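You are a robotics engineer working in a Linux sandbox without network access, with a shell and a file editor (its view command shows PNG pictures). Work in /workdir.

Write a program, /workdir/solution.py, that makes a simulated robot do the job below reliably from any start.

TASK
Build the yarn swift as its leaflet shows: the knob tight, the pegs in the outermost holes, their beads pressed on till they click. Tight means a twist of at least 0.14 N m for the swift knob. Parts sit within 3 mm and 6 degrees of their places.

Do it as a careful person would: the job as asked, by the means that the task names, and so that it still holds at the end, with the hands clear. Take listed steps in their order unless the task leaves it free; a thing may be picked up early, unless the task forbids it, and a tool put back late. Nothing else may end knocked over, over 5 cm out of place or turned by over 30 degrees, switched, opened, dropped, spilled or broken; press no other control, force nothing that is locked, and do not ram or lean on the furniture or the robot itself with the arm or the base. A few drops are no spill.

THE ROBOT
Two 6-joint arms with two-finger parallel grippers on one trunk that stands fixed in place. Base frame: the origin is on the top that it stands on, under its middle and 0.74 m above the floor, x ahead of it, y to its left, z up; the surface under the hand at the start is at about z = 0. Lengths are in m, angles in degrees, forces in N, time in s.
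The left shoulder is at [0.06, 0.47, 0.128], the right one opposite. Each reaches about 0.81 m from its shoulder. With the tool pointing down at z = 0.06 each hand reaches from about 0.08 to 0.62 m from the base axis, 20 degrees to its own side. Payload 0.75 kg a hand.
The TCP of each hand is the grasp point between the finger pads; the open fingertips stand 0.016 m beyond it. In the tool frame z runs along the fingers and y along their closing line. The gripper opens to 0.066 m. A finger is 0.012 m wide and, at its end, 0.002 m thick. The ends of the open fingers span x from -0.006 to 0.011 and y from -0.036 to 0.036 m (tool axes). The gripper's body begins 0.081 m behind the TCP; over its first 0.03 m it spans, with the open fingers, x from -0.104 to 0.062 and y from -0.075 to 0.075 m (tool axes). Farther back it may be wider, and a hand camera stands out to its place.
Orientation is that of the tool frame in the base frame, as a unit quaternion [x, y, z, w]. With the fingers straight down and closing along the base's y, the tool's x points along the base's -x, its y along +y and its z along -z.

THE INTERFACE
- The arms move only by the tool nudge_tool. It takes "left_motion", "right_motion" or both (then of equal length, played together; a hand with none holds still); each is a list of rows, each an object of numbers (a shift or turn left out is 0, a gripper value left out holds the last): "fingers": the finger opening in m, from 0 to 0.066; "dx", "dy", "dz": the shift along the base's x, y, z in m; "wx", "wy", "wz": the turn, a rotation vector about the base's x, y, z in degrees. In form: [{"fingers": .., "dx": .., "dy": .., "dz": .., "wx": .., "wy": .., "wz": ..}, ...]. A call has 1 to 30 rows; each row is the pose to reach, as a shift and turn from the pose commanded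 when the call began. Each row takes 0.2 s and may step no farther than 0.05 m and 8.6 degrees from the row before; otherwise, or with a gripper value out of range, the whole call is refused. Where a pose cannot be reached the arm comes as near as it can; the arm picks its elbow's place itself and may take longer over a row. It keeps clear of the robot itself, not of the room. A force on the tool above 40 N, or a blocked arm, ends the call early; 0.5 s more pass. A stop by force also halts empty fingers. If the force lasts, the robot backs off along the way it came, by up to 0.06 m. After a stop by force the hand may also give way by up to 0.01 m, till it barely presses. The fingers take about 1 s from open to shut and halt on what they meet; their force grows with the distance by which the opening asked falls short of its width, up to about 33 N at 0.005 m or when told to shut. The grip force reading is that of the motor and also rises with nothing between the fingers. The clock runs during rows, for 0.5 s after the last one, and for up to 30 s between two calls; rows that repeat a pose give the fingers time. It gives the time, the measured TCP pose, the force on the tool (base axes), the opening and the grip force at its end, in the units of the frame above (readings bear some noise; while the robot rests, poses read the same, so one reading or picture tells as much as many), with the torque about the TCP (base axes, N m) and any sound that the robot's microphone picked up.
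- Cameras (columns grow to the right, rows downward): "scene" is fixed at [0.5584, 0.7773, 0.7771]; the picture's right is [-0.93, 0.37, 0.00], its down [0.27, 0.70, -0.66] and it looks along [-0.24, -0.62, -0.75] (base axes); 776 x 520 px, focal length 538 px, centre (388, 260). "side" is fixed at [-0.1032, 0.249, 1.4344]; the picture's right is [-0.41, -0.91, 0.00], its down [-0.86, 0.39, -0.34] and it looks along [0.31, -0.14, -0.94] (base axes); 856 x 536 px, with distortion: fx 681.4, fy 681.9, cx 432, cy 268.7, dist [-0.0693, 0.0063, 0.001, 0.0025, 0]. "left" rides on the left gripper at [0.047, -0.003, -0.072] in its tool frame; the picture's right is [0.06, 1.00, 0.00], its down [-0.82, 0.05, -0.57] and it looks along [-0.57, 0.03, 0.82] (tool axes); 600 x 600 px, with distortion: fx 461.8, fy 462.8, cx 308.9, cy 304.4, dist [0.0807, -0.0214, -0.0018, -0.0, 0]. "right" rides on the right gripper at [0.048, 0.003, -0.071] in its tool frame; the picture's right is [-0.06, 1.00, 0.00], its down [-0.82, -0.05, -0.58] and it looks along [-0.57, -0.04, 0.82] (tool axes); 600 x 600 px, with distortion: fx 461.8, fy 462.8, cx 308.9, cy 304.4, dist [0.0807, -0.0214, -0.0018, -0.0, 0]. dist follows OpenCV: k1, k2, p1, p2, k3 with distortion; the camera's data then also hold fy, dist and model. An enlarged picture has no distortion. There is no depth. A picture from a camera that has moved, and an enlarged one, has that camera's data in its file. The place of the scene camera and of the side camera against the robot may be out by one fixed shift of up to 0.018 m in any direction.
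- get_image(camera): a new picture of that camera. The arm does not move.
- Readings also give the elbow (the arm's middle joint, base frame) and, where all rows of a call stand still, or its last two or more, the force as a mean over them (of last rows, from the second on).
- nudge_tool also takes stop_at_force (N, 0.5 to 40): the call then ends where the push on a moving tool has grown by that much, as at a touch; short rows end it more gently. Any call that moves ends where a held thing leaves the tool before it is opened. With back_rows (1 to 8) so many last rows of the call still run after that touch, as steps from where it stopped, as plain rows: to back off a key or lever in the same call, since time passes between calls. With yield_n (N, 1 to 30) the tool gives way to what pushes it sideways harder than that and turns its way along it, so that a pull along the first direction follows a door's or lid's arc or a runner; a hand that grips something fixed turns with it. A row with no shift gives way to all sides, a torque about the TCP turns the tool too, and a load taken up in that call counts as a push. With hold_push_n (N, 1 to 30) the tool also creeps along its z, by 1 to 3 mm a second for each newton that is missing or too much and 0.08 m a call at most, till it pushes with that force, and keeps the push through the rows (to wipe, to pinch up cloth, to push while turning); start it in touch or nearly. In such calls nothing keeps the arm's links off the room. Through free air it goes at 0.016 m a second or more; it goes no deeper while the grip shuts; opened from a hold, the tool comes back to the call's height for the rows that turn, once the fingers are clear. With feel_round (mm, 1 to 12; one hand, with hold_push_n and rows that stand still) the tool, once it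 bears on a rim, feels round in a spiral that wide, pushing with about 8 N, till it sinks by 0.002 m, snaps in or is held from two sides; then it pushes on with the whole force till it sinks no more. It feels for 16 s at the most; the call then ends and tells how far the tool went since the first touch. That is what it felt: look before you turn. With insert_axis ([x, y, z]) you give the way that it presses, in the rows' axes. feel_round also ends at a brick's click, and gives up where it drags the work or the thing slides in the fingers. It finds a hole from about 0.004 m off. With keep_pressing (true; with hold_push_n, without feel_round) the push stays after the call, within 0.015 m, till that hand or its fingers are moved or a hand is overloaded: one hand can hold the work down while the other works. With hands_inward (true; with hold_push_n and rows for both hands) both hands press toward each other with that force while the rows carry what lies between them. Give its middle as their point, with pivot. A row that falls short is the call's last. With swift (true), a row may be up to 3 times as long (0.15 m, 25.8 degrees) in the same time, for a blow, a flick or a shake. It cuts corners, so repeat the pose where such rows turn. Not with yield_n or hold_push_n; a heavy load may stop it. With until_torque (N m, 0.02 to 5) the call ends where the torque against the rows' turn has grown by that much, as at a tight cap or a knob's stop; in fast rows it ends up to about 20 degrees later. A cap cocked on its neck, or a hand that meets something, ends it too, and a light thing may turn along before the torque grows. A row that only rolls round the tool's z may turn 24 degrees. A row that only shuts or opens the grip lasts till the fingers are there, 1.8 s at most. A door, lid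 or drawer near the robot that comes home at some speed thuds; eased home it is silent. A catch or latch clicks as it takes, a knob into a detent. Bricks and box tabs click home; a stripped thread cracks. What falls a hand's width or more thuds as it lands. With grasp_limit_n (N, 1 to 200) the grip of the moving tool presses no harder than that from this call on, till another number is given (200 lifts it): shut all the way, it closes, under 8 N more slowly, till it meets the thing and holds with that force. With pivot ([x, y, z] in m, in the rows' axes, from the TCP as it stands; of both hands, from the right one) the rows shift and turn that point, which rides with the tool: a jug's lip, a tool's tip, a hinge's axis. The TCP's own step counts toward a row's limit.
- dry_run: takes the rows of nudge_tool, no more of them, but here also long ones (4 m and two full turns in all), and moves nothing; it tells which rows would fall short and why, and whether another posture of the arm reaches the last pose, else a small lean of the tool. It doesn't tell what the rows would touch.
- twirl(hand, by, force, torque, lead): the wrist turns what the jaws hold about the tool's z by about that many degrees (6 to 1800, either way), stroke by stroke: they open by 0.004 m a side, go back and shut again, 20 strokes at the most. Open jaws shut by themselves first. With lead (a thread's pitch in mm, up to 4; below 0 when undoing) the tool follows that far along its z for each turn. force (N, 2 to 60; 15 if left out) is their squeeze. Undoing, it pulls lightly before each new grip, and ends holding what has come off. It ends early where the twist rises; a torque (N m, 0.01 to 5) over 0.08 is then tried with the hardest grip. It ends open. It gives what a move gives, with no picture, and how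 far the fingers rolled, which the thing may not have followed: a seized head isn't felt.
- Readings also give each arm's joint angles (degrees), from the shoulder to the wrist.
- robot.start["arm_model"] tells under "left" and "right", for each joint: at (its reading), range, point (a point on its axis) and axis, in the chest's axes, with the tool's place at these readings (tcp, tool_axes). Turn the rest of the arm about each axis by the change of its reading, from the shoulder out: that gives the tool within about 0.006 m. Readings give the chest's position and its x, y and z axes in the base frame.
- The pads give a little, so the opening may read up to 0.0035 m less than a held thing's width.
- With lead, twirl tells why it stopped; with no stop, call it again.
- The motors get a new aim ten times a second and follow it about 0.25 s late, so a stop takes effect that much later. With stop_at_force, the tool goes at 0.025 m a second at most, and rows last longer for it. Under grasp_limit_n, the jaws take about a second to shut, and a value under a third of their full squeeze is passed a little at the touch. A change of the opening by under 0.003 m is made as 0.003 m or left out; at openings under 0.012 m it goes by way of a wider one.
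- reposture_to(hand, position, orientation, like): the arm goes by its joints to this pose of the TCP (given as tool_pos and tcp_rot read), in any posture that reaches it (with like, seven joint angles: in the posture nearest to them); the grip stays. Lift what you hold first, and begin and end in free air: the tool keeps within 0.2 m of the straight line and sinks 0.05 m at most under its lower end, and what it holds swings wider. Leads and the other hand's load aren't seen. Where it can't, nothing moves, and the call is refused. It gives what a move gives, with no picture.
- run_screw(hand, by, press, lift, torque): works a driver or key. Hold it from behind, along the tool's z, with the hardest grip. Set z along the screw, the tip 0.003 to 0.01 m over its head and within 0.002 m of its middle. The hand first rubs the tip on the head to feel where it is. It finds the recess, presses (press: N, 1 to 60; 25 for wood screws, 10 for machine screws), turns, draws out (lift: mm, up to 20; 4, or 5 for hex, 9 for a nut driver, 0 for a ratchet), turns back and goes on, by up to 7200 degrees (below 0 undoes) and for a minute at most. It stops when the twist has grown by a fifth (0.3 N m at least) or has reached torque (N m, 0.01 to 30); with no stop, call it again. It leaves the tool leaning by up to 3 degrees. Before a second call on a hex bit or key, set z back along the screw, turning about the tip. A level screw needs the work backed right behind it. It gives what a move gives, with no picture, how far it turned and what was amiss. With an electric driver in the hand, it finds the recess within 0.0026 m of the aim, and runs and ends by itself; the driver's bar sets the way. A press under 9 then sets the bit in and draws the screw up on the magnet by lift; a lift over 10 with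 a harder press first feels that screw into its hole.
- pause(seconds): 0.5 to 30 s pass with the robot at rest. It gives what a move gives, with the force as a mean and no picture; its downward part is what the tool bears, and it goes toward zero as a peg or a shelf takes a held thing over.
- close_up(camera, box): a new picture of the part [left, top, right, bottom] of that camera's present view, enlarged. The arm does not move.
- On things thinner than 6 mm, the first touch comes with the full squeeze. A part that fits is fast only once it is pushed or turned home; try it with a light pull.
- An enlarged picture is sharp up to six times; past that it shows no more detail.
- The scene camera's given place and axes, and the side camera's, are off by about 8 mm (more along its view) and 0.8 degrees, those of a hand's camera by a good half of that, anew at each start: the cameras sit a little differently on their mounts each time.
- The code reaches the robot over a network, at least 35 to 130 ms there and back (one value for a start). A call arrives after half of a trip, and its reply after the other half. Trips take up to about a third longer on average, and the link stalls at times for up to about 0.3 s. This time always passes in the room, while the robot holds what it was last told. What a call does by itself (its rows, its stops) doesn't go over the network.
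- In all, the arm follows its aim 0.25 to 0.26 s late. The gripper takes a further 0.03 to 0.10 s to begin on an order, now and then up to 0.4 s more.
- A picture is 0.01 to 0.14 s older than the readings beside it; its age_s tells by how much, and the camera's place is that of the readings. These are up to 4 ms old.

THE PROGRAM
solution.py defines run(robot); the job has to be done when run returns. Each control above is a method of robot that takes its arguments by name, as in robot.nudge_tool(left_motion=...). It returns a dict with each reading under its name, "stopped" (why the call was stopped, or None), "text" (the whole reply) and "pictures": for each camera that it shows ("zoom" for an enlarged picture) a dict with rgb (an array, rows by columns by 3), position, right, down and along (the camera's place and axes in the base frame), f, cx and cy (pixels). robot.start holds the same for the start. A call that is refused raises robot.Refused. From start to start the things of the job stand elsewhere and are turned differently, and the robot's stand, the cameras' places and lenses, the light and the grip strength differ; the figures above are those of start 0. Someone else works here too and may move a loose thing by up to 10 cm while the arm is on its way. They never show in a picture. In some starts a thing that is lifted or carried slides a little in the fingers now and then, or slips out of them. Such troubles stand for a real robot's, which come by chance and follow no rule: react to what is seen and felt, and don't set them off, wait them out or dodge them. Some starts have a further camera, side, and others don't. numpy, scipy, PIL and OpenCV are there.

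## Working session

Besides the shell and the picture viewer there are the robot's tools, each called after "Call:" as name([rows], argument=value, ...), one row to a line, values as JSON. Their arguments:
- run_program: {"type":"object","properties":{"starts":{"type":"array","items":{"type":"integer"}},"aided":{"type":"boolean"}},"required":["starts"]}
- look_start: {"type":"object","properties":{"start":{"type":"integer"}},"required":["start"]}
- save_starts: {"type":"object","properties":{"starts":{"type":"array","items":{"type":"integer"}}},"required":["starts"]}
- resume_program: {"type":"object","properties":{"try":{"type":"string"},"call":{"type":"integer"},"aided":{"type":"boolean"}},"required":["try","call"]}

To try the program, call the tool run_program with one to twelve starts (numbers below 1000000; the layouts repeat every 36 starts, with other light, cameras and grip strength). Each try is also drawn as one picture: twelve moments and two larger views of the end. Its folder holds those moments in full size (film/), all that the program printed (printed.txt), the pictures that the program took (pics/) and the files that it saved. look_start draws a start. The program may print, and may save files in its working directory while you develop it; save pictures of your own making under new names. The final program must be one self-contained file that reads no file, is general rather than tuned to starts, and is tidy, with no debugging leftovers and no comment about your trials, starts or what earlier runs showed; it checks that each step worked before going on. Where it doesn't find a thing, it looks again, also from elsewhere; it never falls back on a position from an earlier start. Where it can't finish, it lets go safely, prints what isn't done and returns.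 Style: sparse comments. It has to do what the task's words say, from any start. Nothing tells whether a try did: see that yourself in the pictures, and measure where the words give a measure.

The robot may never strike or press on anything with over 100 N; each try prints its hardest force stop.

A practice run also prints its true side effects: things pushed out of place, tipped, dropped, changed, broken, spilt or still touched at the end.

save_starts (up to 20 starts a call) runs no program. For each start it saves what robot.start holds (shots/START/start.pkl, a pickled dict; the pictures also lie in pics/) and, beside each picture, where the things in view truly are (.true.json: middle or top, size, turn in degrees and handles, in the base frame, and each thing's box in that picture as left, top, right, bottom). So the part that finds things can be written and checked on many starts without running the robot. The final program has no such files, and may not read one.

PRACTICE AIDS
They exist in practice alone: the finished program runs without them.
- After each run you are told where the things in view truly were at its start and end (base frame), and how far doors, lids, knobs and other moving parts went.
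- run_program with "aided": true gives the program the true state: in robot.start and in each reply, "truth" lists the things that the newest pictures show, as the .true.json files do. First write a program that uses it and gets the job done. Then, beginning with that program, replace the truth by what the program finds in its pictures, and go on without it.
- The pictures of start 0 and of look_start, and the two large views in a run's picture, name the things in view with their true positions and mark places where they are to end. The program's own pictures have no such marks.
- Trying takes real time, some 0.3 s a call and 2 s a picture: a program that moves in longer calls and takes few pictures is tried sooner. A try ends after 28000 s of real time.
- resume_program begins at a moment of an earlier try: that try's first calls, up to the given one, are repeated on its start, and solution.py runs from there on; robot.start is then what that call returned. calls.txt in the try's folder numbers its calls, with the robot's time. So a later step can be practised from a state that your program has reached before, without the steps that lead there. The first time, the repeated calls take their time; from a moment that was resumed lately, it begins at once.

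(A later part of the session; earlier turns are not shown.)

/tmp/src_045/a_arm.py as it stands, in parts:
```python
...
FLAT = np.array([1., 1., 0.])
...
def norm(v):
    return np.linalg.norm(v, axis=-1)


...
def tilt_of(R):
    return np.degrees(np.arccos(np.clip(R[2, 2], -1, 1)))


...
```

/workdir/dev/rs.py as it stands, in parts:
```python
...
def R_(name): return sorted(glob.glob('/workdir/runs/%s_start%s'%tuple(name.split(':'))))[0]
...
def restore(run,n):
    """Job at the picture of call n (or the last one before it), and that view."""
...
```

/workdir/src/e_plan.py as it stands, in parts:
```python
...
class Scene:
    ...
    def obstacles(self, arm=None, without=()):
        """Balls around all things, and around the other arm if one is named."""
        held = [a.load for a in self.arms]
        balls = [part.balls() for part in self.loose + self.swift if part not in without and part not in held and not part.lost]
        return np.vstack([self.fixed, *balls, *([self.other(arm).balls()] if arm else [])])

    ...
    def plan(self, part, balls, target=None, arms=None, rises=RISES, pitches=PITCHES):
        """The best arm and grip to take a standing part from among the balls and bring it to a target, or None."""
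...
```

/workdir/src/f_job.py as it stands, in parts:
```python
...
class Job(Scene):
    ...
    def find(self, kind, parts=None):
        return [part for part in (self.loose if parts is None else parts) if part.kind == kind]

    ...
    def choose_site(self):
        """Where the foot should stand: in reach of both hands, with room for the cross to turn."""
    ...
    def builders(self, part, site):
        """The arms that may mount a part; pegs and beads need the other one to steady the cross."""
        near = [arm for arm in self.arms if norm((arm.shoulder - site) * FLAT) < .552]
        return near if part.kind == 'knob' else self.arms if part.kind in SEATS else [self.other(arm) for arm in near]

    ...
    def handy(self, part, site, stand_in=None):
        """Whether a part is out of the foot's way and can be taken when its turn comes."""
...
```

```bash
cd /workdir; cat src/e_plan.py
```

```text
Placing = namedtuple('Placing', 'cost p R')
Plan = namedtuple('Plan', 'cost arm p R offset direct')
NOWHERE = Placing(np.inf, None, None)
ANY_TURN, RISES, PITCHES = range(0, 360, 15), (0, .02, .045), (0, -10, -20, -30, -40, 15, 30)
SIGHT = rot_y(-20) @ UP


def opening_for(part):
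    return min(part.hold.width + (.022, .012, .012, .009)[part.cramped], OPEN)


def tips_below(point, R):
    """How far the fingertips reach below a point of the hand."""
    return max(R[2] @ (point - (x, 0, .016)) for x in (-.004, .008))


def hover(R):
    """How far above a part the hand can be and still have it in the picture."""
    return .028 if R[2, 0] < -.6 else .045


def best_of(plans):
    return min((plan for plan in plans if plan.cost < np.inf), key=lambda plan: plan.cost, default=None)


class Scene:
    """What stands where, and how the arms get at it."""
    POLE = np.vstack([ball_ring(.03 * UP, .032, .02), ball_line(.06 * UP, .1 * UP, .037, 3),
                      ball_line(.12 * UP, [-.06, 0, .5], .03, 14)])

    def __init__(self, arms):
        self.arms, self.loose, self.swift = arms, [], []
        self.table, self.fixed, self.helper = None, self.POLE, None

    def other(self, arm):
        return self.arms[1 - self.arms.index(arm)]

    def obstacles(self, arm=None, without=()):
        """Balls around all things, and around the other arm if one is named."""
        held = [a.load for a in self.arms]
        balls = [part.balls() for part in self.loose + self.swift if part not in without and part not in held and not part.lost]
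        return np.vstack([self.fixed, *balls, *([self.other(arm).balls()] if arm else [])])

    def upward(self, arm, q, height):
        p, R = arm.pose(q)
        if height < p[2] + .002:
            return [q]
        inward = unit((arm.shoulder - p) * FLAT)
        tops = p * FLAT + height * UP + np.arange(0, .15, .006)[:, None] * inward
        return arm.line(q, next((top for top in tops if arm.solve(top, R)[2] > arm.LOW[2] + 3), tops[0]))

    def route(self, arm, start, goal, gap):
        """The lowest clear way up, across and down, or None."""
        balls, loaded = self.obstacles(arm), arm.load is not None

        def room(q):
            return min(arm.clearance(q, g, balls, loaded) for g in {gap, arm.gap()})

        for margin, graze in (.022, .002), (.012, .002), (.004, .008):
            for height in np.arange(min(arm.pose(start)[0][2], arm.pose(goal)[0][2]), .37, .015):
                up, down = self.upward(arm, start, height), self.upward(arm, goal, height)
                across = np.linspace(up[-1], down[-1], int(abs(up[-1] - down[-1]).max() / 2.5) + 2)
                if (all(arm.slack(q) > -2 and arm.lowest(q) > .03 and room(q) > margin for q in across) and
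                        all(min(map(room, leg)) > min(room(leg[0]) - graze, .003) for leg in (up, down))):
                    return [leg for leg in (up, list(across), down[::-1]) if len(leg) > 1]
        return None

    def rest_pose(self, arm):
        return arm.solve(arm.shoulder * FLAT + .2 * heading(10 * arm.side) + .3 * UP, tool_axes(10 * arm.side))

    def rests(self, arm):
        return norm(arm.pose()[0] - arm.pose(self.rest_pose(arm))[0]) < .04

    def travel(self, arm, goal, fingers=None):
        other = self.other(arm)
        if other is not self.helper and other.load is None and not self.rests(other):
            self.park(other)
        self.drive(arm, goal, fingers)

    def park(self, arm):
        self.drive(arm, self.rest_pose(arm))

    def drive(self, arm, goal, fingers=None):
        """Goes to these joints; where there is no direct way, with the arm drawn in."""
        if arm.name in arm.link.adrift:
            arm.sync()
        gap, start, rest = arm.gap() if fingers is None else fingers, arm.joints(), self.rest_pose(arm)
        here, there = (np.r_[q[0], rest[1:5], q[5]] for q in (start, goal))
        for vias in [], [there], [here], [here, there], *([rest + np.eye(6)[5] * roll] for roll in (0, 90, -90)):
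            stops = [start, *vias, goal]
            ways = [self.route(arm, a, b, gap) for a, b in zip(stops, stops[1:])]
            if all(ways):
                return arm.follow(sum(ways, []), fingers=fingers)
        raise Failed(f'no clear way for the {arm.name} arm')

    def placing(self, arm, X, offset, R, gap, balls, turns=ANY_TURN, rises=RISES, roll=0, loaded=False):
        """The best of these turns about the vertical for a hand whose point at offset is to be at X."""
        best = NOWHERE
        for angle in turns:
            S = rot_z(angle) @ R
            way = [arm.solve(X - S @ offset + rise * UP, S) for rise in rises]
            slack = min(map(arm.slack, way))
            if slack <= 0:
                continue
            # The last degrees of the elbow add hardly any reach.
            slack = min(slack, (min(q[2] for q in way) - arm.LOW[2]) ** 2 / 60)
            cost = 4 / (slack + 2) + ((way[0][5] - roll) / 130) ** 2 + abs(way[0][3]) / 40
            if cost < best.cost:
                room = min(arm.clearance(q, gap, balls, loaded) for q in way)
                cost += (.01 / room) ** 2 if room > .001 else np.inf
                best = min(best, Placing(cost, X - S @ offset, S), key=lambda placing: placing.cost)
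        return best

    def grasp(self, arm, part, pitch, turns, balls, aside=0):
        """The best of these turns for taking a part with the hand so pitched."""
        R, touch = tool_axes(0, pitch), np.array([.002 * (part.kind != 'knob'), 0, part.hold.bite])
        X = part.world(np.array([aside, 0, part.hold.height]))
        if part.is_bar:
            turns, own = bearing(part.R[:, 0]) + np.array([0, 180]), part.balls()
            balls = np.vstack([balls, own[norm(own[:, :3] - X) > .05]])
        X[2] = max(X[2], tips_below(touch, R) + .0015)
        cost, p, R = self.placing(arm, X, touch, R, opening_for(part), balls - [0, 0, 0, .005 * (part.cramped > 2)], turns)
        cost += abs(pitch) / 12 + max(pitch, 0) / 4 * (part.kind == 'peg')
        return Plan(cost, arm, p, R, None if R is None else (part.p - p) @ R, True)

    def plan(self, part, balls, target=None, arms=None, rises=RISES, pitches=PITCHES):
        """The best arm and grip to take a standing part from among the balls and bring it to a target, or None."""
        plans, there = [], self.obstacles(without=[part, *self.swift])
        for arm in arms or self.arms:
            for pitch in pitches:
                if any(plan.cost < abs(pitch) / 12 for plan in plans):
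                    continue
                plan = self.grasp(arm, part, pitch, ANY_TURN, balls)
                if plan.cost < np.inf and target is not None:
                    placing = self.placing(arm, target, plan.offset, tool_axes(0, pitch), opening_for(part), there, rises=rises)
                    plan = plan._replace(cost=plan.cost + placing.cost)
                plans.append(plan)
        return best_of(plans)

    def plan_turn(self, part, arms):
        """Any grip on a part, best one from which the hand can turn it as far upright as may be; or None."""
        balls, tilt, plans = self.obstacles(without=[part]), tilt_of(part.R), []
        if part.is_bar:
            # The middle is left for the other hand.
            plans = [self.grasp(arm, part, pitch, None, balls, aside)
                     for arm, pitch, aside in product(arms, PITCHES, (.045, -.045, .07, -.07))]
        for arm, pitch, side in product(arms * (not part.is_bar), range(-50, 41, 10), (1, -1)):
            swing = (50 - pitch) * (side < 0) if part.kind == 'peg' else 45 + side * (pitch + 5)
            swing = swing if part.kind == 'bead' else 90 * (swing >= 90)
            plan = self.grasp(arm, part, pitch, [bearing(side * part.R[:, 2])] if 20 < tilt < 160 else ANY_TURN, balls)
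            plans.append(plan._replace(cost=plan.cost + max(tilt - swing, 0) / 6))
        return best_of(plan._replace(direct=False) for plan in plans)

    def resting(self, arm, spot, tilt):
        """Where the hand rests its load on a spot; one that stays tilted points sideways, to be taken again."""
        axis = tool_axes(0) @ arm.load_axes[:, 2]
        part = copy(arm.load).lay(spot, bearing(axis), tilt)
        R = align(axis, part.R[:, 2]) @ tool_axes(0)
        X = spot + UP * max(part.middle()[2], tips_below(arm.middle(), R) + .001)
        sideways = bearing(spot - arm.shoulder) - bearing(axis) + np.r_[60:121:15, 240:301:15]
        turns = sideways if tilt and not part.is_bar else ANY_TURN
        return self.placing(arm, X, arm.middle(), R, opening_for(part), self.obstacles(arm), turns, loaded=part.is_bar)

    def viewpoint(self, arm, X, aside=0, pitch=0, distance=.26):
        """Joints from which the camera sees X, about as far away and aside from the arm's plane as asked."""
        balls = self.obstacles()
        choices = [(abs(a - aside) / 30 + abs(b - pitch) / 15 + abs(d - distance) / .06, a, b, d)
                   for a in range(-150, 151, 15) for b in range(-40, 21, 10) for d in np.arange(.14, .43, .04)]
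        for _, a, b, d in sorted(choices):
            R = tool_axes(bearing(X - arm.shoulder) + a * arm.side, b)
            p = X - R @ (arm.mount[0] + d * SIGHT)
            q = arm.solve(p, R)
            if arm.slack(q) > 3 and (p[2] > .06 and arm.clearance(q, OPEN, balls) > .025 if self.table else
                                     p[2] > .19 and .08 < p[0] < .46):
                return q
        raise Failed('no place to look from')
```

```bash
cd /workdir; cat src/a_arm.py
```

```text
"""Builds the yarn swift with two soft arms, guided by their hand cameras. Metres and degrees."""
from collections import namedtuple
from contextlib import suppress
from copy import copy
from functools import lru_cache, partial
from itertools import chain, combinations, product, takewhile

import cv2
import numpy as np
from scipy import ndimage
from scipy.optimize import least_squares
from scipy.spatial.distance import cdist
from scipy.spatial.transform import Rotation

UP = np.array([0., 0., 1.])
FLAT = np.array([1., 1., 0.])
OPEN = .066


class Failed(Exception):
    """A step did not work."""


def norm(v):
    return np.linalg.norm(v, axis=-1)


def unit(v):
    return v / np.maximum(norm(v), 1e-12)[..., None]


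def wrap(angle, period=360):
    return (angle + period / 2) % period - period / 2


def heading(angle):
    return np.array([np.cos(np.radians(angle)), np.sin(np.radians(angle)), 0.])


def bearing(v):
    return np.degrees(np.arctan2(v[1], v[0]))


def rot_z(angle):
    c, s, _ = heading(angle)
    return np.array([[c, -s, 0], [s, c, 0], [0, 0, 1]])


def rot_y(angle):
    c, s, _ = heading(angle)
    return np.array([[c, 0, s], [0, 1, 0], [-s, 0, c]])


def turn(vector):
    return cv2.Rodrigues(np.radians(np.asarray(vector, float)))[0]


def turn_of(R):
    return Rotation.from_matrix(R).as_rotvec(degrees=True)


def tilt_of(R):
    return np.degrees(np.arccos(np.clip(R[2, 2], -1, 1)))


def tilt_between(A, B):
    return np.degrees(np.arccos(np.clip((np.sum(A * B) - 1) / 2, -1, 1)))


def align(a, b):
    """The smallest rotation that takes the direction a to b."""
    return turn(unit(np.cross(a, b) + [1e-9, 0, 0]) * np.degrees(np.arccos(np.clip(a @ b, -1, 1))))


def segment_distance(X, a, b):
    t = np.clip(((X - a) * (b - a)).sum(-1) / np.maximum(norm(b - a) ** 2, 1e-12), 0, 1)
    return norm(X - a - t[..., None] * (b - a))


def ball_line(a, b, radius, count):
    return np.c_[np.linspace(a, b, count), np.full(count, radius)]


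def ball_ring(middle, reach, radius):
    around = np.linspace(0, 360, int(5 * reach / radius), endpoint=False)
    return np.array([[*(middle + reach * heading(a)), radius] for a in around])


def tool_axes(azimuth, pitch=0.):
    """Fingers down, closing across the azimuth; a negative pitch points them along it."""
    return rot_z(azimuth) @ rot_y(pitch) @ np.diag([-1., 1., -1.])


def camera_axes(picture):
    u, _, v = np.linalg.svd(np.array([picture['right'], picture['down'], picture['along']], float).T)
    return u @ v


@lru_cache
def hand_boxes(gap):
    """Lowest and highest corners of boxes around the hand, in tool axes."""
    z = np.array([16, 9, 1, -10, -26, -46, -70])
    grown, y = np.minimum((16 - z[1:]) / 58, 1), gap * 500
    boxes = [((-4 - 24 * g, side * y, low), (8 + 20 * g, side * (y + 2 + 25 * g), high))
             for g, low, high in zip(grown, z[1:], z) for side in (1, -1)]
    boxes += [((-25, -75, -98), (25, 75, -70)), ((25, -14, -95), (63, 14, -72)),
              ((-120, -25, -140), (0, 25, -90)), ((-42, -42, -230), (42, 42, -98))]
    return np.min(boxes, 1) / 1000, np.max(boxes, 1) / 1000


class Link:
    """The robot, with its newest readings and what it has heard."""

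    def __init__(self, robot):
        self.robot, self.readings, self.sounds, self.adrift = robot, robot.start, '', {'left', 'right'}

    def call(self, name, **arguments):
        try:
            reply = getattr(self.robot, name)(**arguments)
        except self.robot.Refused as refusal:
            raise Failed(f'{name} was refused: {refusal}')
        if reply.get('stopped'):
            self.adrift = {'left', 'right'}
        if 'left_tool_pos' in reply:
            self.readings = reply
        self.sounds += ' ' + str(reply.get('heard') or '')
        return reply


class Arm:
    UPPER, FORE, HAND = np.array([.0596, 0, .3]), .3, .1998
    LOW = np.array([-170, -90, 20, -165, 8, -170])
    HIGH = np.array([170, 68, 168, 165, 123, 170])
    FRICTION = np.array([.3, .55, .45, .2, .15, .33])
    # Spread of the errors: joint zeros, camera turn and shift, base shift and turn.
    ERRORS = np.r_[1.5, 1, 1, 4, 3, 4, [.4] * 3, [.004] * 3, [.006] * 3, [.5] * 3]

    def __init__(self, link, name):
        self.link, self.name = link, name
        start = link.readings
        model, picture = start['arm_model'][name], start['pictures'][name]
        self.shoulder = np.add(start['chest position'], model['point'][1])
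        self.base = np.vstack([ball_ring(self.shoulder * FLAT + .05 * UP, .09, .03), [*self.shoulder, .055]])
        self.side = 1 if name == 'right' else -1
        p, R = np.array(self.read('tool_pos')), Rotation.from_quat(self.read('tcp_rot')).as_matrix()
        self.mount = R.T @ (picture['position'] - p), R.T @ camera_axes(picture)
        self.errors, self.known = np.zeros(18), (None, None)
        self.command = self.joints()
        self.load = self.offset = self.load_axes = self.table_colour = None

    def read(self, key):
        return self.link.readings[f'{self.name}_{key}']

    def chain(self, q):
        """Nominal elbow, wrist, TCP and tool axes."""
        R = rot_z(q[0]) @ rot_y(q[1])
        elbow = self.shoulder + R @ self.UPPER
        R = R @ rot_y(q[2])
        wrist = elbow + R[:, 2] * self.FORE
        R = R @ rot_z(q[3]) @ rot_y(q[4]) @ rot_z(q[5])
        return elbow, wrist, wrist + R[:, 2] * self.HAND, R

    def unchain(self, p, R):
        w = p - R[:, 2] * self.HAND - self.shoulder
        upper, bend = norm(self.UPPER), np.arctan2(self.UPPER[0], self.UPPER[2])
        e = np.arccos(np.clip((w @ w - upper ** 2 - self.FORE ** 2) / (2 * upper * self.FORE), -1, 1))
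        lift = np.arctan2(norm(w[:2]), w[2]) - np.arctan2(self.FORE * np.sin(e), upper + self.FORE * np.cos(e))
        q = np.degrees([np.arctan2(w[1], w[0]), lift - bend, e + bend])
        M = (rot_z(q[0]) @ rot_y(q[1] + q[2])).T @ R
        return np.r_[q, bearing(M[:, 2]), tilt_of(M), bearing(M[2] * [-1, 1, 1])]

    def joints(self):
        """The joint readings, made finer by the reading of the tool's position."""
        if self.known[0] is not self.link.readings:
            q = np.delete(self.read('joint angles'), 2) * [self.side, 1, 1, self.side, 1, self.side]
            p = self.chain(q)[2]
            J = np.array([self.chain(q + d)[2] - p for d in np.eye(6) / 10]).T * 10
            self.known = self.link.readings, q + J.T @ np.linalg.solve(J @ J.T + 2e-6 * np.eye(3), self.read('tool_pos') - p)
        return self.known[1].copy()

    def pose(self, q=None, errors=None):
        """The true TCP and tool axes at these joint readings."""
        e = self.errors if errors is None else errors
        p, R = self.chain((self.joints() if q is None else q) + e[:6])[2:]
        B = turn(e[15:])
        return B @ (p - self.shoulder) + self.shoulder + e[12:15], B @ R

    def camera(self, q, errors=None):
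        e = self.errors if errors is None else errors
        p, R = self.pose(q, e)
        return p + R @ (self.mount[0] + e[9:12]), R @ turn(e[6:9]) @ self.mount[1]

    def solve(self, p, R):
        e = self.errors
        B = turn(e[15:])
        return self.unchain(B.T @ (p - self.shoulder - e[12:15]) + self.shoulder, B.T @ R) - e[:6]

    def slack(self, q):
        return min((q - self.LOW).min(), (self.HIGH - q).min())

    def point(self, offset, q=None):
        p, R = self.pose(q)
        return p + R @ offset

    def rates(self, offset):
        """How a point of the hand moves per degree of each joint."""
        q = self.joints()
        return np.array([self.point(offset, q + d) - self.point(offset, q - d) for d in np.eye(6) / 2]).T

    def sag(self, q):
        return np.array([0, 2 * norm((self.chain(q)[1] - self.shoulder)[:2]), .5, 0, 0, 0])

    def play(self, commands, fingers=None, **options):
        """Sends joint commands as rows; returns why the motion was stopped, if it was."""
        for first in range(0, len(commands), 30):
            p0, R0 = self.chain(self.command)[2:]
            rows = []
            for q in commands[first:first + 30]:
                p, R = self.chain(q)[2:]
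                rows.append(dict(zip(('dx', 'dy', 'dz', 'wx', 'wy', 'wz'), np.r_[p - p0, turn_of(R @ R0.T)].tolist())))
                if fingers is not None:
                    rows[-1]['fingers'] = float(np.clip(fingers, 0, OPEN))
            stopped = self.link.call('nudge_tool', **{self.name + '_motion': rows}, **options)['stopped']
            self.command = self.joints() if stopped else q.copy()
            if stopped:
                return stopped
        return None

    def run(self, commands, fingers=None):
        stopped = self.play(commands, fingers)
        if stopped:
            raise Failed(f'the {self.name} arm was stopped: {stopped}')

    def push(self, goal, rows):
        self.run(np.linspace(self.command, goal, max(rows, len(self.bridge(self.command, goal))) + 1)[1:])

    def grip(self, opening):
        self.play([self.command], opening)
        return self.gap()

    def sync(self):
        """Ties the commanded pose to the measured one; only in free air."""
        q = self.joints()
        q = q - self.sag(q)
        p, R = self.chain(q)[2:]
        try:
            self.link.call('reposture_to', hand=self.name, position=p.tolist(),
                           orientation=Rotation.from_matrix(R).as_quat().tolist())
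        except Failed:
            return
        self.command = q
        self.link.adrift.discard(self.name)

    def line(self, q, p, R=None):
        """Joints along the straight way from the joints q to a pose."""
        p0, R0 = self.pose(q)
        w = turn_of(R @ R0.T) if R is not None else np.zeros(3)
        n = int(max(norm(p - p0) / .012, norm(w) / 4)) + 1
        way = [self.solve(p0 + (p - p0) * t, turn(w * t) @ R0) for t in np.arange(1, n + 1) / n]
        return [q] + [np.clip(s, self.LOW - 2, self.HIGH + 2) for s in way]

    def follow(self, legs, speed=.035, fingers=None):
        """Runs through legs of joint waypoints, leading each joint by its friction and sag."""
        rows = [legs[0][0]]
        for leg in legs:
            leg = np.array(leg)
            poses = [self.chain(q)[2:] for q in leg]
            steps = [max(norm(b[0] - a[0]) / speed, tilt_between(a[1], b[1]) / 7, abs(d).max() / 7, 1e-6)
                     for a, b, d in zip(poses, poses[1:], np.diff(leg, axis=0))]
            gone = np.r_[0, np.cumsum(steps)]
            n = int(gone[-1] + 1.7)
            marks = np.minimum(np.arange(1, n + 1) / (n - .7), 1) * gone[-1]
            rows += list(np.array([np.interp(marks, gone, joint) for joint in leg.T]).T)
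        lead = self.command + self.sag(rows[0]) - rows[0]
        commands = [self.command]
        for a, b in zip(rows, rows[1:]):
            lead = np.clip(lead + 4 * (b - a), -self.FRICTION, self.FRICTION)
            commands += self.bridge(commands[-1], b + lead - self.sag(b))
        self.run(commands[1:], fingers)

    def bridge(self, a, b):
        """Rows from one command to the next within the limits of a step."""
        (p0, R0), (p1, R1) = self.chain(a)[2:], self.chain(b)[2:]
        n = int(max(norm(p1 - p0) / .046, tilt_between(R0, R1) / 8.2)) + 1
        return list(np.linspace(a, b, n + 1)[1:])

    def move(self, p, R=None, speed=.012, fingers=None):
        self.follow([self.line(self.joints(), np.asarray(p, float), R)], speed, fingers)

    def reach(self, offset, X, R, tolerance, mask=1):
        """Brings a point of the hand to X, aiming beyond it by what it fell short."""
        p = self.pose()[0]
        for _ in range(3):
            miss = (X - self.point(offset)) * mask
            if norm(miss) > tolerance:
                p = p + miss
                self.move(p, R, .008)

    def rise(self, height, speed=.02):
        self.move(self.pose()[0] + height * UP, speed=speed)

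    def back_off(self, distance):
        self.move(self.point(-distance * UP))

    def nudge(self, offset, shift, rows=2):
        """Shifts a point of the hand a little, by the three joints that do so most finely."""
        q, step = self.joints(), np.zeros(6)
        step[[1, 3, 4]] = np.linalg.solve(self.rates(offset)[:, [1, 3, 4]], shift)
        self.push(q - self.sag(q) + (abs(step) > .08) * (.9 * step + self.FRICTION * np.sign(step)), rows)

    def settle(self, offset, X, tolerance=.0007, in_height=.0012, tries=4):
        for _ in range(tries):
            miss = X - self.point(offset)
            miss[2] *= abs(miss[2]) > in_height
            if norm(miss) < tolerance:
                return
            self.nudge(offset, miss)
        if self.point(offset)[2] > X[2] + in_height:
            # Something is in the way below: take the weight off it.
            self.nudge(offset, .0005 * UP)

    def press(self, depth, rows=3):
        """Leans on what lies below, as hard as if to sink by that depth."""
        q, goal = self.joints(), self.command.copy()
        step = depth / -self.rates(np.zeros(3))[2, 1]
        goal[1] = q[1] + step + self.FRICTION[1] * np.sign(step) - self.sag(q)[1]
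        self.push(goal, rows)

    def relax(self):
        self.push(self.joints() - self.sag(self.joints()), 2)

    def tug(self):
        """Pulls lightly upward; tells whether the load came along."""
        self.relax()
        height = self.pose()[0][2]
        self.press(-.007)
        trace('pull', self.load, arm=self, rose=self.pose()[0] - height * UP)
        return self.pose()[0][2] > height + .0035

    def rub(self, offset, X, tries, drop=.002):
        """Slides a point of the load over a rim towards X, pressing lightly; tells whether it dropped in."""
        drag, last = .0015, None
        for k in range(tries):
            q, P, rates = self.joints(), self.point(offset), self.rates(offset)
            if P[2] < X[2] - drop:
                break
            miss, touching = (X - P)[:2], P[2] < X[2] + .002
            if last is not None:
                went = (P - last[0])[:2] @ last[1] / (last[1] @ last[1])
                drag = np.clip(drag + .001 * (went < .4) - .0007 * (went > 1.6), .0005, .005)
            if touching and norm(miss) < .0007:
                miss = .001 * heading(137 * k)[:2]
            last = (P, miss) if touching else None
            lean = np.linalg.solve(rates[:2, 3:5], miss * (1 + drag / norm(miss) if touching else .5))
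            goal = self.command.copy()
            goal[3:5] = lean + (q[3:5] + self.FRICTION[3:5] * np.clip(lean / .15, -1, 1) if touching else goal[3:5])
            goal[1] = q[1] + (X[2] - P[2] - .0035) / rates[2, 1] + self.FRICTION[1] - self.sag(q)[1]
            self.push(goal, 5)
        return self.point(offset)[2] < X[2] - drop

    def peck(self, offset, X):
        """Lets a point of the load down through X with a few newtons at most; tells whether it sank in."""
        stalls, P = 0, self.point(offset)
        for _ in range(8):
            if stalls == 2 or P[2] < X[2] - .0045:
                break
            self.nudge(offset, (X - P) * FLAT * (P[2] > X[2]) - .0035 * UP)
            last, P = P, self.point(offset)
            trace('peck', miss=P - X)
            stalls += P[2] > max(last[2] - .0019, X[2] - .003)
        return P[2] < X[2] - .003

    def roll(self, angle, step=22, **options):
        """Turns about the tool's z, clockwise from above; returns why it was stopped, if it was."""
        return self.play(np.linspace(self.command, self.command + np.eye(6)[5] * angle, int(abs(angle) / step) + 2)[1:], **options)

    def take(self, part):
        p, R = self.pose()
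        self.load, self.offset, self.load_axes = part, (part.p - p) @ R, R.T @ part.R

    def carry(self):
        if self.load:
            p, R = self.pose()
            self.load.p, self.load.R = p + R @ self.offset, R @ self.load_axes

    def middle(self):
        """The middle of the load, in tool axes."""
        return self.offset + self.load_axes[:, 2] * self.load.shape.height / 2

    def load_balls(self):
        balls = self.load.shape.balls()
        return np.c_[balls[:, :3] @ self.load_axes.T + self.offset, balls[:, 3]]

    def lowest(self, q):
        """The height of the fingertips, or of the load if that is lower."""
        p, R = self.pose(q)
        balls = np.vstack([[0, 0, .016, 0], self.load_balls() if self.load else np.zeros((0, 4))])
        return p[2] + (balls[:, :3] @ R[2] - balls[:, 3]).min()

    def gap(self):
        return round(self.read('finger_gap'), 3)

    def holds(self):
        return self.load is not None and .004 < self.gap() < self.load.hold.width + .012

    def slid(self):
        """How far the load has slid from between the pads."""
        hold = self.load.hold
        return norm((self.offset + self.load_axes[:, 2] * hold.height - hold.bite * UP)[self.load.is_bar:])

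    def balls(self):
        """The arm with its load, as an obstacle."""
        q = self.joints()
        (p, R), (elbow, wrist) = self.pose(), self.chain(q + self.errors[:6])[:2]
        P = np.vstack([np.stack(np.meshgrid(*[np.linspace(a, b, int((b - a) / .025) + 2) for a, b in zip(*box)]), -1).reshape(-1, 3)
                       for box in zip(*hand_boxes(self.gap()))])
        self.carry()
        return np.vstack([np.c_[P @ R.T + p, np.full(len(P), .005)], self.base, ball_line(elbow, wrist, .04, 8),
                          ball_line(self.shoulder, elbow, .045, 8), self.load.balls() if self.load else np.zeros((0, 4))])

    def clearance(self, q, gap, balls, loaded=False):
        """How near the arm would come to the balls, to the table or to itself."""
        (p, R), (low, high) = self.pose(q), hand_boxes(gap)
        elbow, wrist, p0, R0 = self.chain(q)
        room = (segment_distance(balls[:, :3], *self.chain(q + self.errors[:6])[:2]) - balls[:, 3]).min() - .04
        above = p[2] + np.minimum(low * R[2], high * R[2])[-4:].sum(1).min()
        own = np.vstack([self.base, ball_line(self.shoulder, elbow, .04, 8), ball_line(elbow, .7 * wrist + .3 * elbow, .015, 8)])
        balls = balls[norm(balls[:, :3] - p + .06 * R[:, 2]) < .25]
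        P = np.vstack([(balls[:, :3] - p) @ R, (own[:, :3] - p0) @ R0])
        distance = norm(np.maximum(np.maximum(low - P[:, None], P[:, None] - high), 0)).min(1)
        if loaded:
            held = self.load_balls()
            distance = np.minimum(distance, (cdist(P, held[:, :3]) - held[:, 3]).min(1))
        distance -= np.r_[balls[:, 3], own[:, 3]]
        return min(room, above, distance[:-8].min(), 5 * distance[-8:].min())
```

```bash
cd /workdir; cat dev/rs.py; cat dev/dbg.py | head -80; ls runs/046_start71; cut -c1-200 runs/046_start71/trace.txt | tail -40
```

```text
from off import *
import off
off.trace=lambda *a,**k:None
def R_(name): return sorted(glob.glob('/workdir/runs/%s_start%s'%tuple(name.split(':'))))[0]
_L={}
def log(run):
    if run not in _L:
        L=readlog(run);_L[run]=L[:1]+[('pad',{},{'pictures':{},'n':-1},'')]*(L[1][2]['n']-1)+L[1:]
    return _L[run]
def setstate(J,st):
    P=[Part(*p) for p in st['parts']];J.swift,J.loose=P[:st['nswift']],P[st['nswift']:];J.foot=P[0] if P else None
    J.pegs={k:P[i] for k,i in st['pegs'].items()};J.beads={k:P[i] for k,i in st['beads'].items()}
    for a in J.arms:
        a.errors,a.command,l,a.offset,a.load_axes,a.table_colour,a.mount=st['arms'][a.name];a.load=None if l is None else P[l]
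        if st['helper']==a.name:J.helper=a
def restore(run,n):
    """Job at the picture of call n (or the last one before it), and that view."""
    L=log(run)
    class Rb: start=L[0][2]
    J=Job(Rb);e=[l for l in L[1:n+1] if l[2]['pictures']][-1];d=e[2]
    J.link.readings=[l[2] for l in L[:d['n']+1] if 'left_tool_pos' in l[2]][-1];setstate(J,d['state'])
    if os.path.exists(run+'/end.pkl'):
        t,J.fixed,_=pickle.load(open(run+'/end.pkl','rb'));J.table=Table.__new__(Table);J.table.__dict__=t
    J.link.call=lambda name,**k:{'pictures':{k['camera']:picture(d)}}
    v=J.look([a for a in J.arms if a.name==e[1]['camera']][0]);v.truth=d.get('truth');v.n=d['n'];return J,v
if __name__=='__main__':
    ims=[];lab=[];size=450;raw=False
    for a in sys.argv[1:]:
        if ':' in a: run=R_(a)
        elif a=='raw': raw=True
        elif a[0]=='s': size=int(a[1:])
        else:
            J,v=restore(run,int(a));ims.append(v.rgb[:,:,::-1] if raw else draw(v,J.swift+J.loose));lab.append('%s %d %s'%(run[-11:],v.n,v.arm.name))
    mosaic(ims,'/workdir/view/m.png',min(len(ims),1800//size),size,size,lab)


# ---------------- debug tail ----------------
import pickle, time, traceback, sys
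np.set_printoptions(precision=4, suppress=True, linewidth=200)
LOG, TR = [], []
KIND={'swift foot':'foot','turned column':'column','bearing ring':'ring','brass collar':'collar','teal swift arm':'teal arm','orange swift arm':'orange arm','swift peg':'peg','swift knob':'knob','peg bead':'bead'}
def _strip(r):
    d = {k: v for k, v in r.items() if k not in ('pictures', 'text')}
    d['pictures'] = {c: {k: v for k, v in p.items() if k != 'rgb'} for c, p in r.get('pictures', {}).items()}
    return d
JOB = [None]
_init = Job.__init__
def _i(s, r):
    _init(s, r); JOB[0] = s
Job.__init__ = _i
def _state(j):
    a = lambda x: None if x is None else np.array(x)
    P = j.swift + j.loose; ix = lambda p: P.index(p) if p in P else None
    return dict(parts=[(p.kind, a(p.p), a(p.R)) for p in P], nswift=len(j.swift), pegs={k: ix(v) for k, v in j.pegs.items()}, beads={k: ix(v) for k, v in j.beads.items()},
                helper=j.helper and j.helper.name, arms={m.name: (a(m.errors), a(m.command), ix(m.load), a(m.offset), a(m.load_axes), a(m.table_colour), m.mount) for m in j.arms})
class Spy:
    def __init__(s, robot):
        s.r = robot; s.start = robot.start; s.Refused = robot.Refused; s.truth = robot.start.get('truth'); s.n = 0; s.clock = 0
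        LOG.append(('start', {}, _strip(robot.start), ''))
    def __getattr__(s, name):
        def f(**kw):
            fr = sys._getframe(1); st = []
            while fr and len(st) < 12:
                st.append(fr.f_code.co_name); fr = fr.f_back
            r = getattr(s.r, name)(**kw); s.n += 1; s.clock = r.get('clock', s.clock)
            if 'truth' in r: s.truth = r['truth']
            d = _strip(r); d['n'] = s.n; d['stack'] = st
            if d['pictures'] and JOB[0]: d['state'] = _state(JOB[0])
            if r.get('stopped') or r.get('heard'): TR.append('%d %s %s %s' % (s.n, st[2:6], r.get('heard') or '', (r.get('stopped') or '')[:100]))
            LOG.append((name, kw, d, '')); return r
        return f
def _f(v):
    if isinstance(v, np.ndarray): return str((v * 1000).round(1).tolist()).replace(' ', '')
    if isinstance(v, float): return '%.2f' % v
    return str(v)[:60]
def trace(what, part=None, **k):
    o = ['%d %.0fs %s' % (SPY.n, SPY.clock, what)]
    if part is not None:
        o.append('%s %s' % (part.kind, _f(part.p)))
        T = [t for t in SPY.truth or [] if KIND.get(t['name']) == part.kind]
        if T and what in ('confirm', 'gripped', 'load', 'seated', 'found', 'knob', 'track', 'peg'):
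            c = part.world(UP * (part.shape.height / 2)); t = min(T, key=lambda t: norm(t['centre'] - c))
            o.append('err%s tilt%d/%.1f' % (_f(c - t['centre']), t['tilt'], tilt_of(part.R)))
    a = k.pop('arm', None)
    if a:
        o.append('%s g%.1f F%s' % (a.name[0], a.read('finger_gap') * 1000, str(a.read('wrist_force')).replace(' ', '')))
        if what in ('stroke', 'tight'): o.append('T%.2f q6 %.1f %s' % (a.read('wrist_torque')[2], a.joints()[5], _f(a.pose()[0])))
        if what in ('gripped', 'load'): o.append('off' + _f(a.offset))
    if 'plan' in k: p = k.pop('plan'); o.append('cost%.1f pitch%.0f' % (p.cost, 180 - tilt_of(p.R)))
    if 'cross' in k:
        c = k.pop('cross')
        if c:
            t = [t for t in SPY.truth or [] if KIND.get(t['name']) == 'teal arm']
            o.append('yaw%.1f tilt%.1f' % (bearing(c[0].R[:, 0]), tilt_of(c[0].R)) + (' (%d,%d)' % (t[0]['yaw'], t[0]['tilt']) if t else ''))
    if 'view' in k:
        v, j = k.pop('view'), k.pop('job'); c = copy(part); oth = [p for p in j.loose + j.swift if p is not part]
        m = fit([v], [c], [.0005, .0005, .002, 0, 0, 0], oth); o.append('met%.2f d%s match%.2f' % (m, _f(c.p - part.p), v.match(c, np.zeros((1, 3)), oth)[0]))
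    TR.append(' '.join(o + ['%s=%s' % (n, _f(v)) for n, v in k.items()]))
_run = run
def run(robot):
    global SPY
    SPY = Spy(robot); t = time.process_time()
    try: _run(SPY)
    except Exception:
        e = traceback.format_exc(); TR.append(e); print(' '.join(l.split()[-1] for l in e.split('\n') if ', line' in l), e.strip().split('\n')[-1][:200])
    finally:
        j = JOB[0]; pickle.dump(LOG, open('log.pkl', 'wb')); open('trace.txt', 'w').write('\n'.join(TR) + '\n')
        if j and j.table: pickle.dump((j.table.__dict__, j.fixed, _state(j)), open('end.pkl', 'wb'))
        print('cpu %.0f s, %d calls, %d mounted' % (time.process_time() - t, SPY.n, len(j.swift) if j else 0), [' '.join(l.split()[:1] + l.split()[3:])[:48] for l in TR if 'FAILED' in l][:8])
calls.txt
end.pkl
film
film.png
log.pkl
pics
printed.txt
solution.py
trace.txt
47 90s confirm peg [407.9,-209.6,9.0] err[-2.1,-3.6,-0.5] tilt0/0.0 score=0.71 both=[0.2,0.2]
49 92s confirm peg [418.5,-59.8,9.0] err[-0.5,-3.8,-0.5] tilt0/0.0 score=0.63 both=[0.1,0.1]
51 94s confirm peg [411.4,-159.7,9.0] err[-1.6,-3.7,-0.5] tilt0/0.0 score=0.63 both=[0.2,0.2]
53 96s confirm peg [414.9,-109.6,9.0] err[-1.1,-3.6,-0.5] tilt0/0.0 score=0.65 both=[0.1,0.2]
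53 96s site foot [292.1,66.1,0.0] site=[242.1,16.1,0.0]
53 96s away bead [120.1,-63.8,0.0] spot=[40.0,-120.0,0.0]
55 101s confirm bead [120.4,-63.7,0.0] err[-0.6,0.3,0.0] tilt0/0.0 score=0.94 both=[0.9]
57 104s over bead [120.4,-63.7,0.0] r g47.9 F[-0.5,-0.4,2.2] cost0.7 pitch0 miss=[0.5,-0.1,0.0]
59 105s load bead [121.3,-65.2,0.4] err[-0.7,-0.2,0.4] tilt1/0.0 r g24.3 F[-0.4,-4.3,1.3] off[0.9,0.4,18.0] met=0.90 moved=[1.8,-0.5,-0.3]
62 109s load bead [38.6,-120.5,29.8] err[-2.4,1.5,-0.2] tilt0/0.4 r g24.3 F[-0.1,1.6,3.5] off[2.6,-0.1,17.6] met=0.87 moved=[0.5,0.4,0.5]
64 112s put bead [40.4,-120.5,-0.1] r g24.3 F[0.1,-6.3,5.9] tilt=0 cost=0.46 miss=[0.4,-0.4,-0.1] pitch=0.51
67 114s confirm bead [40.4,-120.0,-0.0] err[-1.6,2.0,0.0] tilt0/0.0 score=0.92 both=[0.9]
67 114s site foot [292.1,66.1,0.0] site=[242.1,16.1,0.0]
67 114s away bead [332.1,-138.9,0.0] spot=[240.0,-320.0,0.0]
69 120s confirm bead [331.8,-138.7,0.0] err[-2.2,-2.7,0.0] tilt0/0.0 score=1.00 both=[1.0]
71 123s over bead [331.8,-138.7,0.0] r g48.3 F[-2.6,-3.0,2.0] cost1.2 pitch0 miss=[0.3,0.7,1.1]
73 124s load bead [331.1,-137.7,0.1] err[-1.9,-2.7,0.1] tilt0/0.0 r g25.1 F[-0.9,-0.6,1.6] off[1.9,-0.7,19.0] met=0.79 moved=[0.1,1.2,-0.1]
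76 128s load bead [241.6,-321.2,29.6] err[-4.4,-2.2,0.6] tilt0/0.2 r g25.1 F[0.3,1.6,4.1] off[2.0,0.5,18.9] met=0.85 moved=[0.1,-0.0,0.3]
78 131s put bead [238.3,-320.2,0.1] r g25.1 F[-6.6,-5.8,9.8] tilt=0 cost=0.24 miss=[-1.6,-0.1,0.1] pitch=0.54
81 133s confirm bead [239.1,-320.1,-0.0] err[-3.9,-2.1,0.0] tilt0/0.0 score=0.90 both=[0.9]
81 133s site foot [292.1,66.1,0.0] site=[242.1,16.1,0.0]
81 133s FAILED the bead cannot be cleared away tb=
90 146s track foot [291.8,66.3,0.0] err[0.8,-1.7,0.0] tilt0/0.0 met=0.82 drift=0
90 146s site foot [291.8,66.3,0.0] site=[241.8,16.3,0.0]
90 146s FAILED the bead cannot be cleared away tb=
98 154s track foot [291.9,65.9,0.0] err[0.9,-2.1,0.0] tilt0/0.0 met=0.81 drift=0
98 154s site foot [291.9,65.9,0.0] site=[241.9,15.9,0.0]
98 154s FAILED the bead cannot be cleared away tb=
106 162s track foot [292.0,66.1,0.0] err[1.0,-1.9,0.0] tilt0/0.0 met=0.84 drift=0
106 162s site foot [292.0,66.1,0.0] site=[242.0,16.1,0.0]
106 162s FAILED the bead cannot be cleared away tb=
114 170s track foot [292.0,66.3,0.0] err[1.0,-1.7,0.0] tilt0/0.0 met=0.83 drift=0
114 170s site foot [292.0,66.3,0.0] site=[242.0,16.3,0.0]
114 170s FAILED the bead cannot be cleared away tb=
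122 178s track foot [292.1,66.3,0.0] err[1.1,-1.7,0.0] tilt0/0.0 met=0.82 drift=0
122 178s site foot [292.1,66.3,0.0] site=[242.1,16.3,0.0]
122 178s FAILED the bead cannot be cleared away tb=
130 187s track foot [292.3,66.3,0.0] err[1.3,-1.7,0.0] tilt0/0.0 met=0.83 drift=0
130 187s site foot [292.3,66.3,0.0] site=[242.3,16.3,0.0]
130 187s FAILED the bead cannot be cleared away tb=
```

```bash
cd /workdir/dev; cat > t10.py <<'E'
from rs import *
J,v=restore(R_('046:71'),81)
site=J.choose_site();print(site)
for p in J.loose:
    print(p.kind,p.p.round(3),J.handy(p,site) if not p.is_bar and p.kind!='peg' else '')
for p in J.find('bead'):
    if not J.handy(p,site):
        print('bead',p.p)
        for a in J.arms:
            print(a.name,norm((a.shoulder-p.p)*FLAT),a in J.builders(p,site))
            for cr in range(4):
                p.cramped=cr
                pl=J.plan(p,J.obstacles(without=[p]),None,[a]);print(' cramped',cr,pl and (pl.cost,180-tilt_of(pl.R)))
            p.cramped=0
            gone=[o for o in J.loose if o.kind!='bead']
            pl=J.plan(p,J.obstacles(without=[p,*gone]),None,[a]);print(' later',pl and (pl.cost,180-tilt_of(pl.R)))
E
python3 t10.py
```

```text
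[0.2421 0.0161 0.    ]
column [0.261 0.226 0.   ] True
ring [ 0.319 -0.258  0.   ] True
teal arm [0.437 0.414 0.   ] 
orange arm [0.432 0.177 0.   ] 
collar [ 0.25  -0.231  0.   ] True
knob [ 0.124 -0.172  0.   ] True
peg [ 0.408 -0.21   0.009] 
peg [ 0.419 -0.06   0.009] 
peg [ 0.411 -0.16   0.009] 
peg [ 0.415 -0.11   0.009] 
bead [ 0.04 -0.12 -0.  ] True
bead [ 0.238 -0.32  -0.   ] True
bead [ 0.484 -0.101  0.   ] False
bead [ 0.414 -0.323  0.   ] True
bead [ 0.4836 -0.1007  0.    ]
right 0.561997716928388 True
 cramped 0 None
 cramped 1 None
 cramped 2 None
 cramped 3 (np.float64(8.273241704285118), np.float64(0.0))
 later None
left 0.7106566812869958 True
 cramped 0 None
 cramped 1 None
 cramped 2 None
 cramped 3 None
 later None
```

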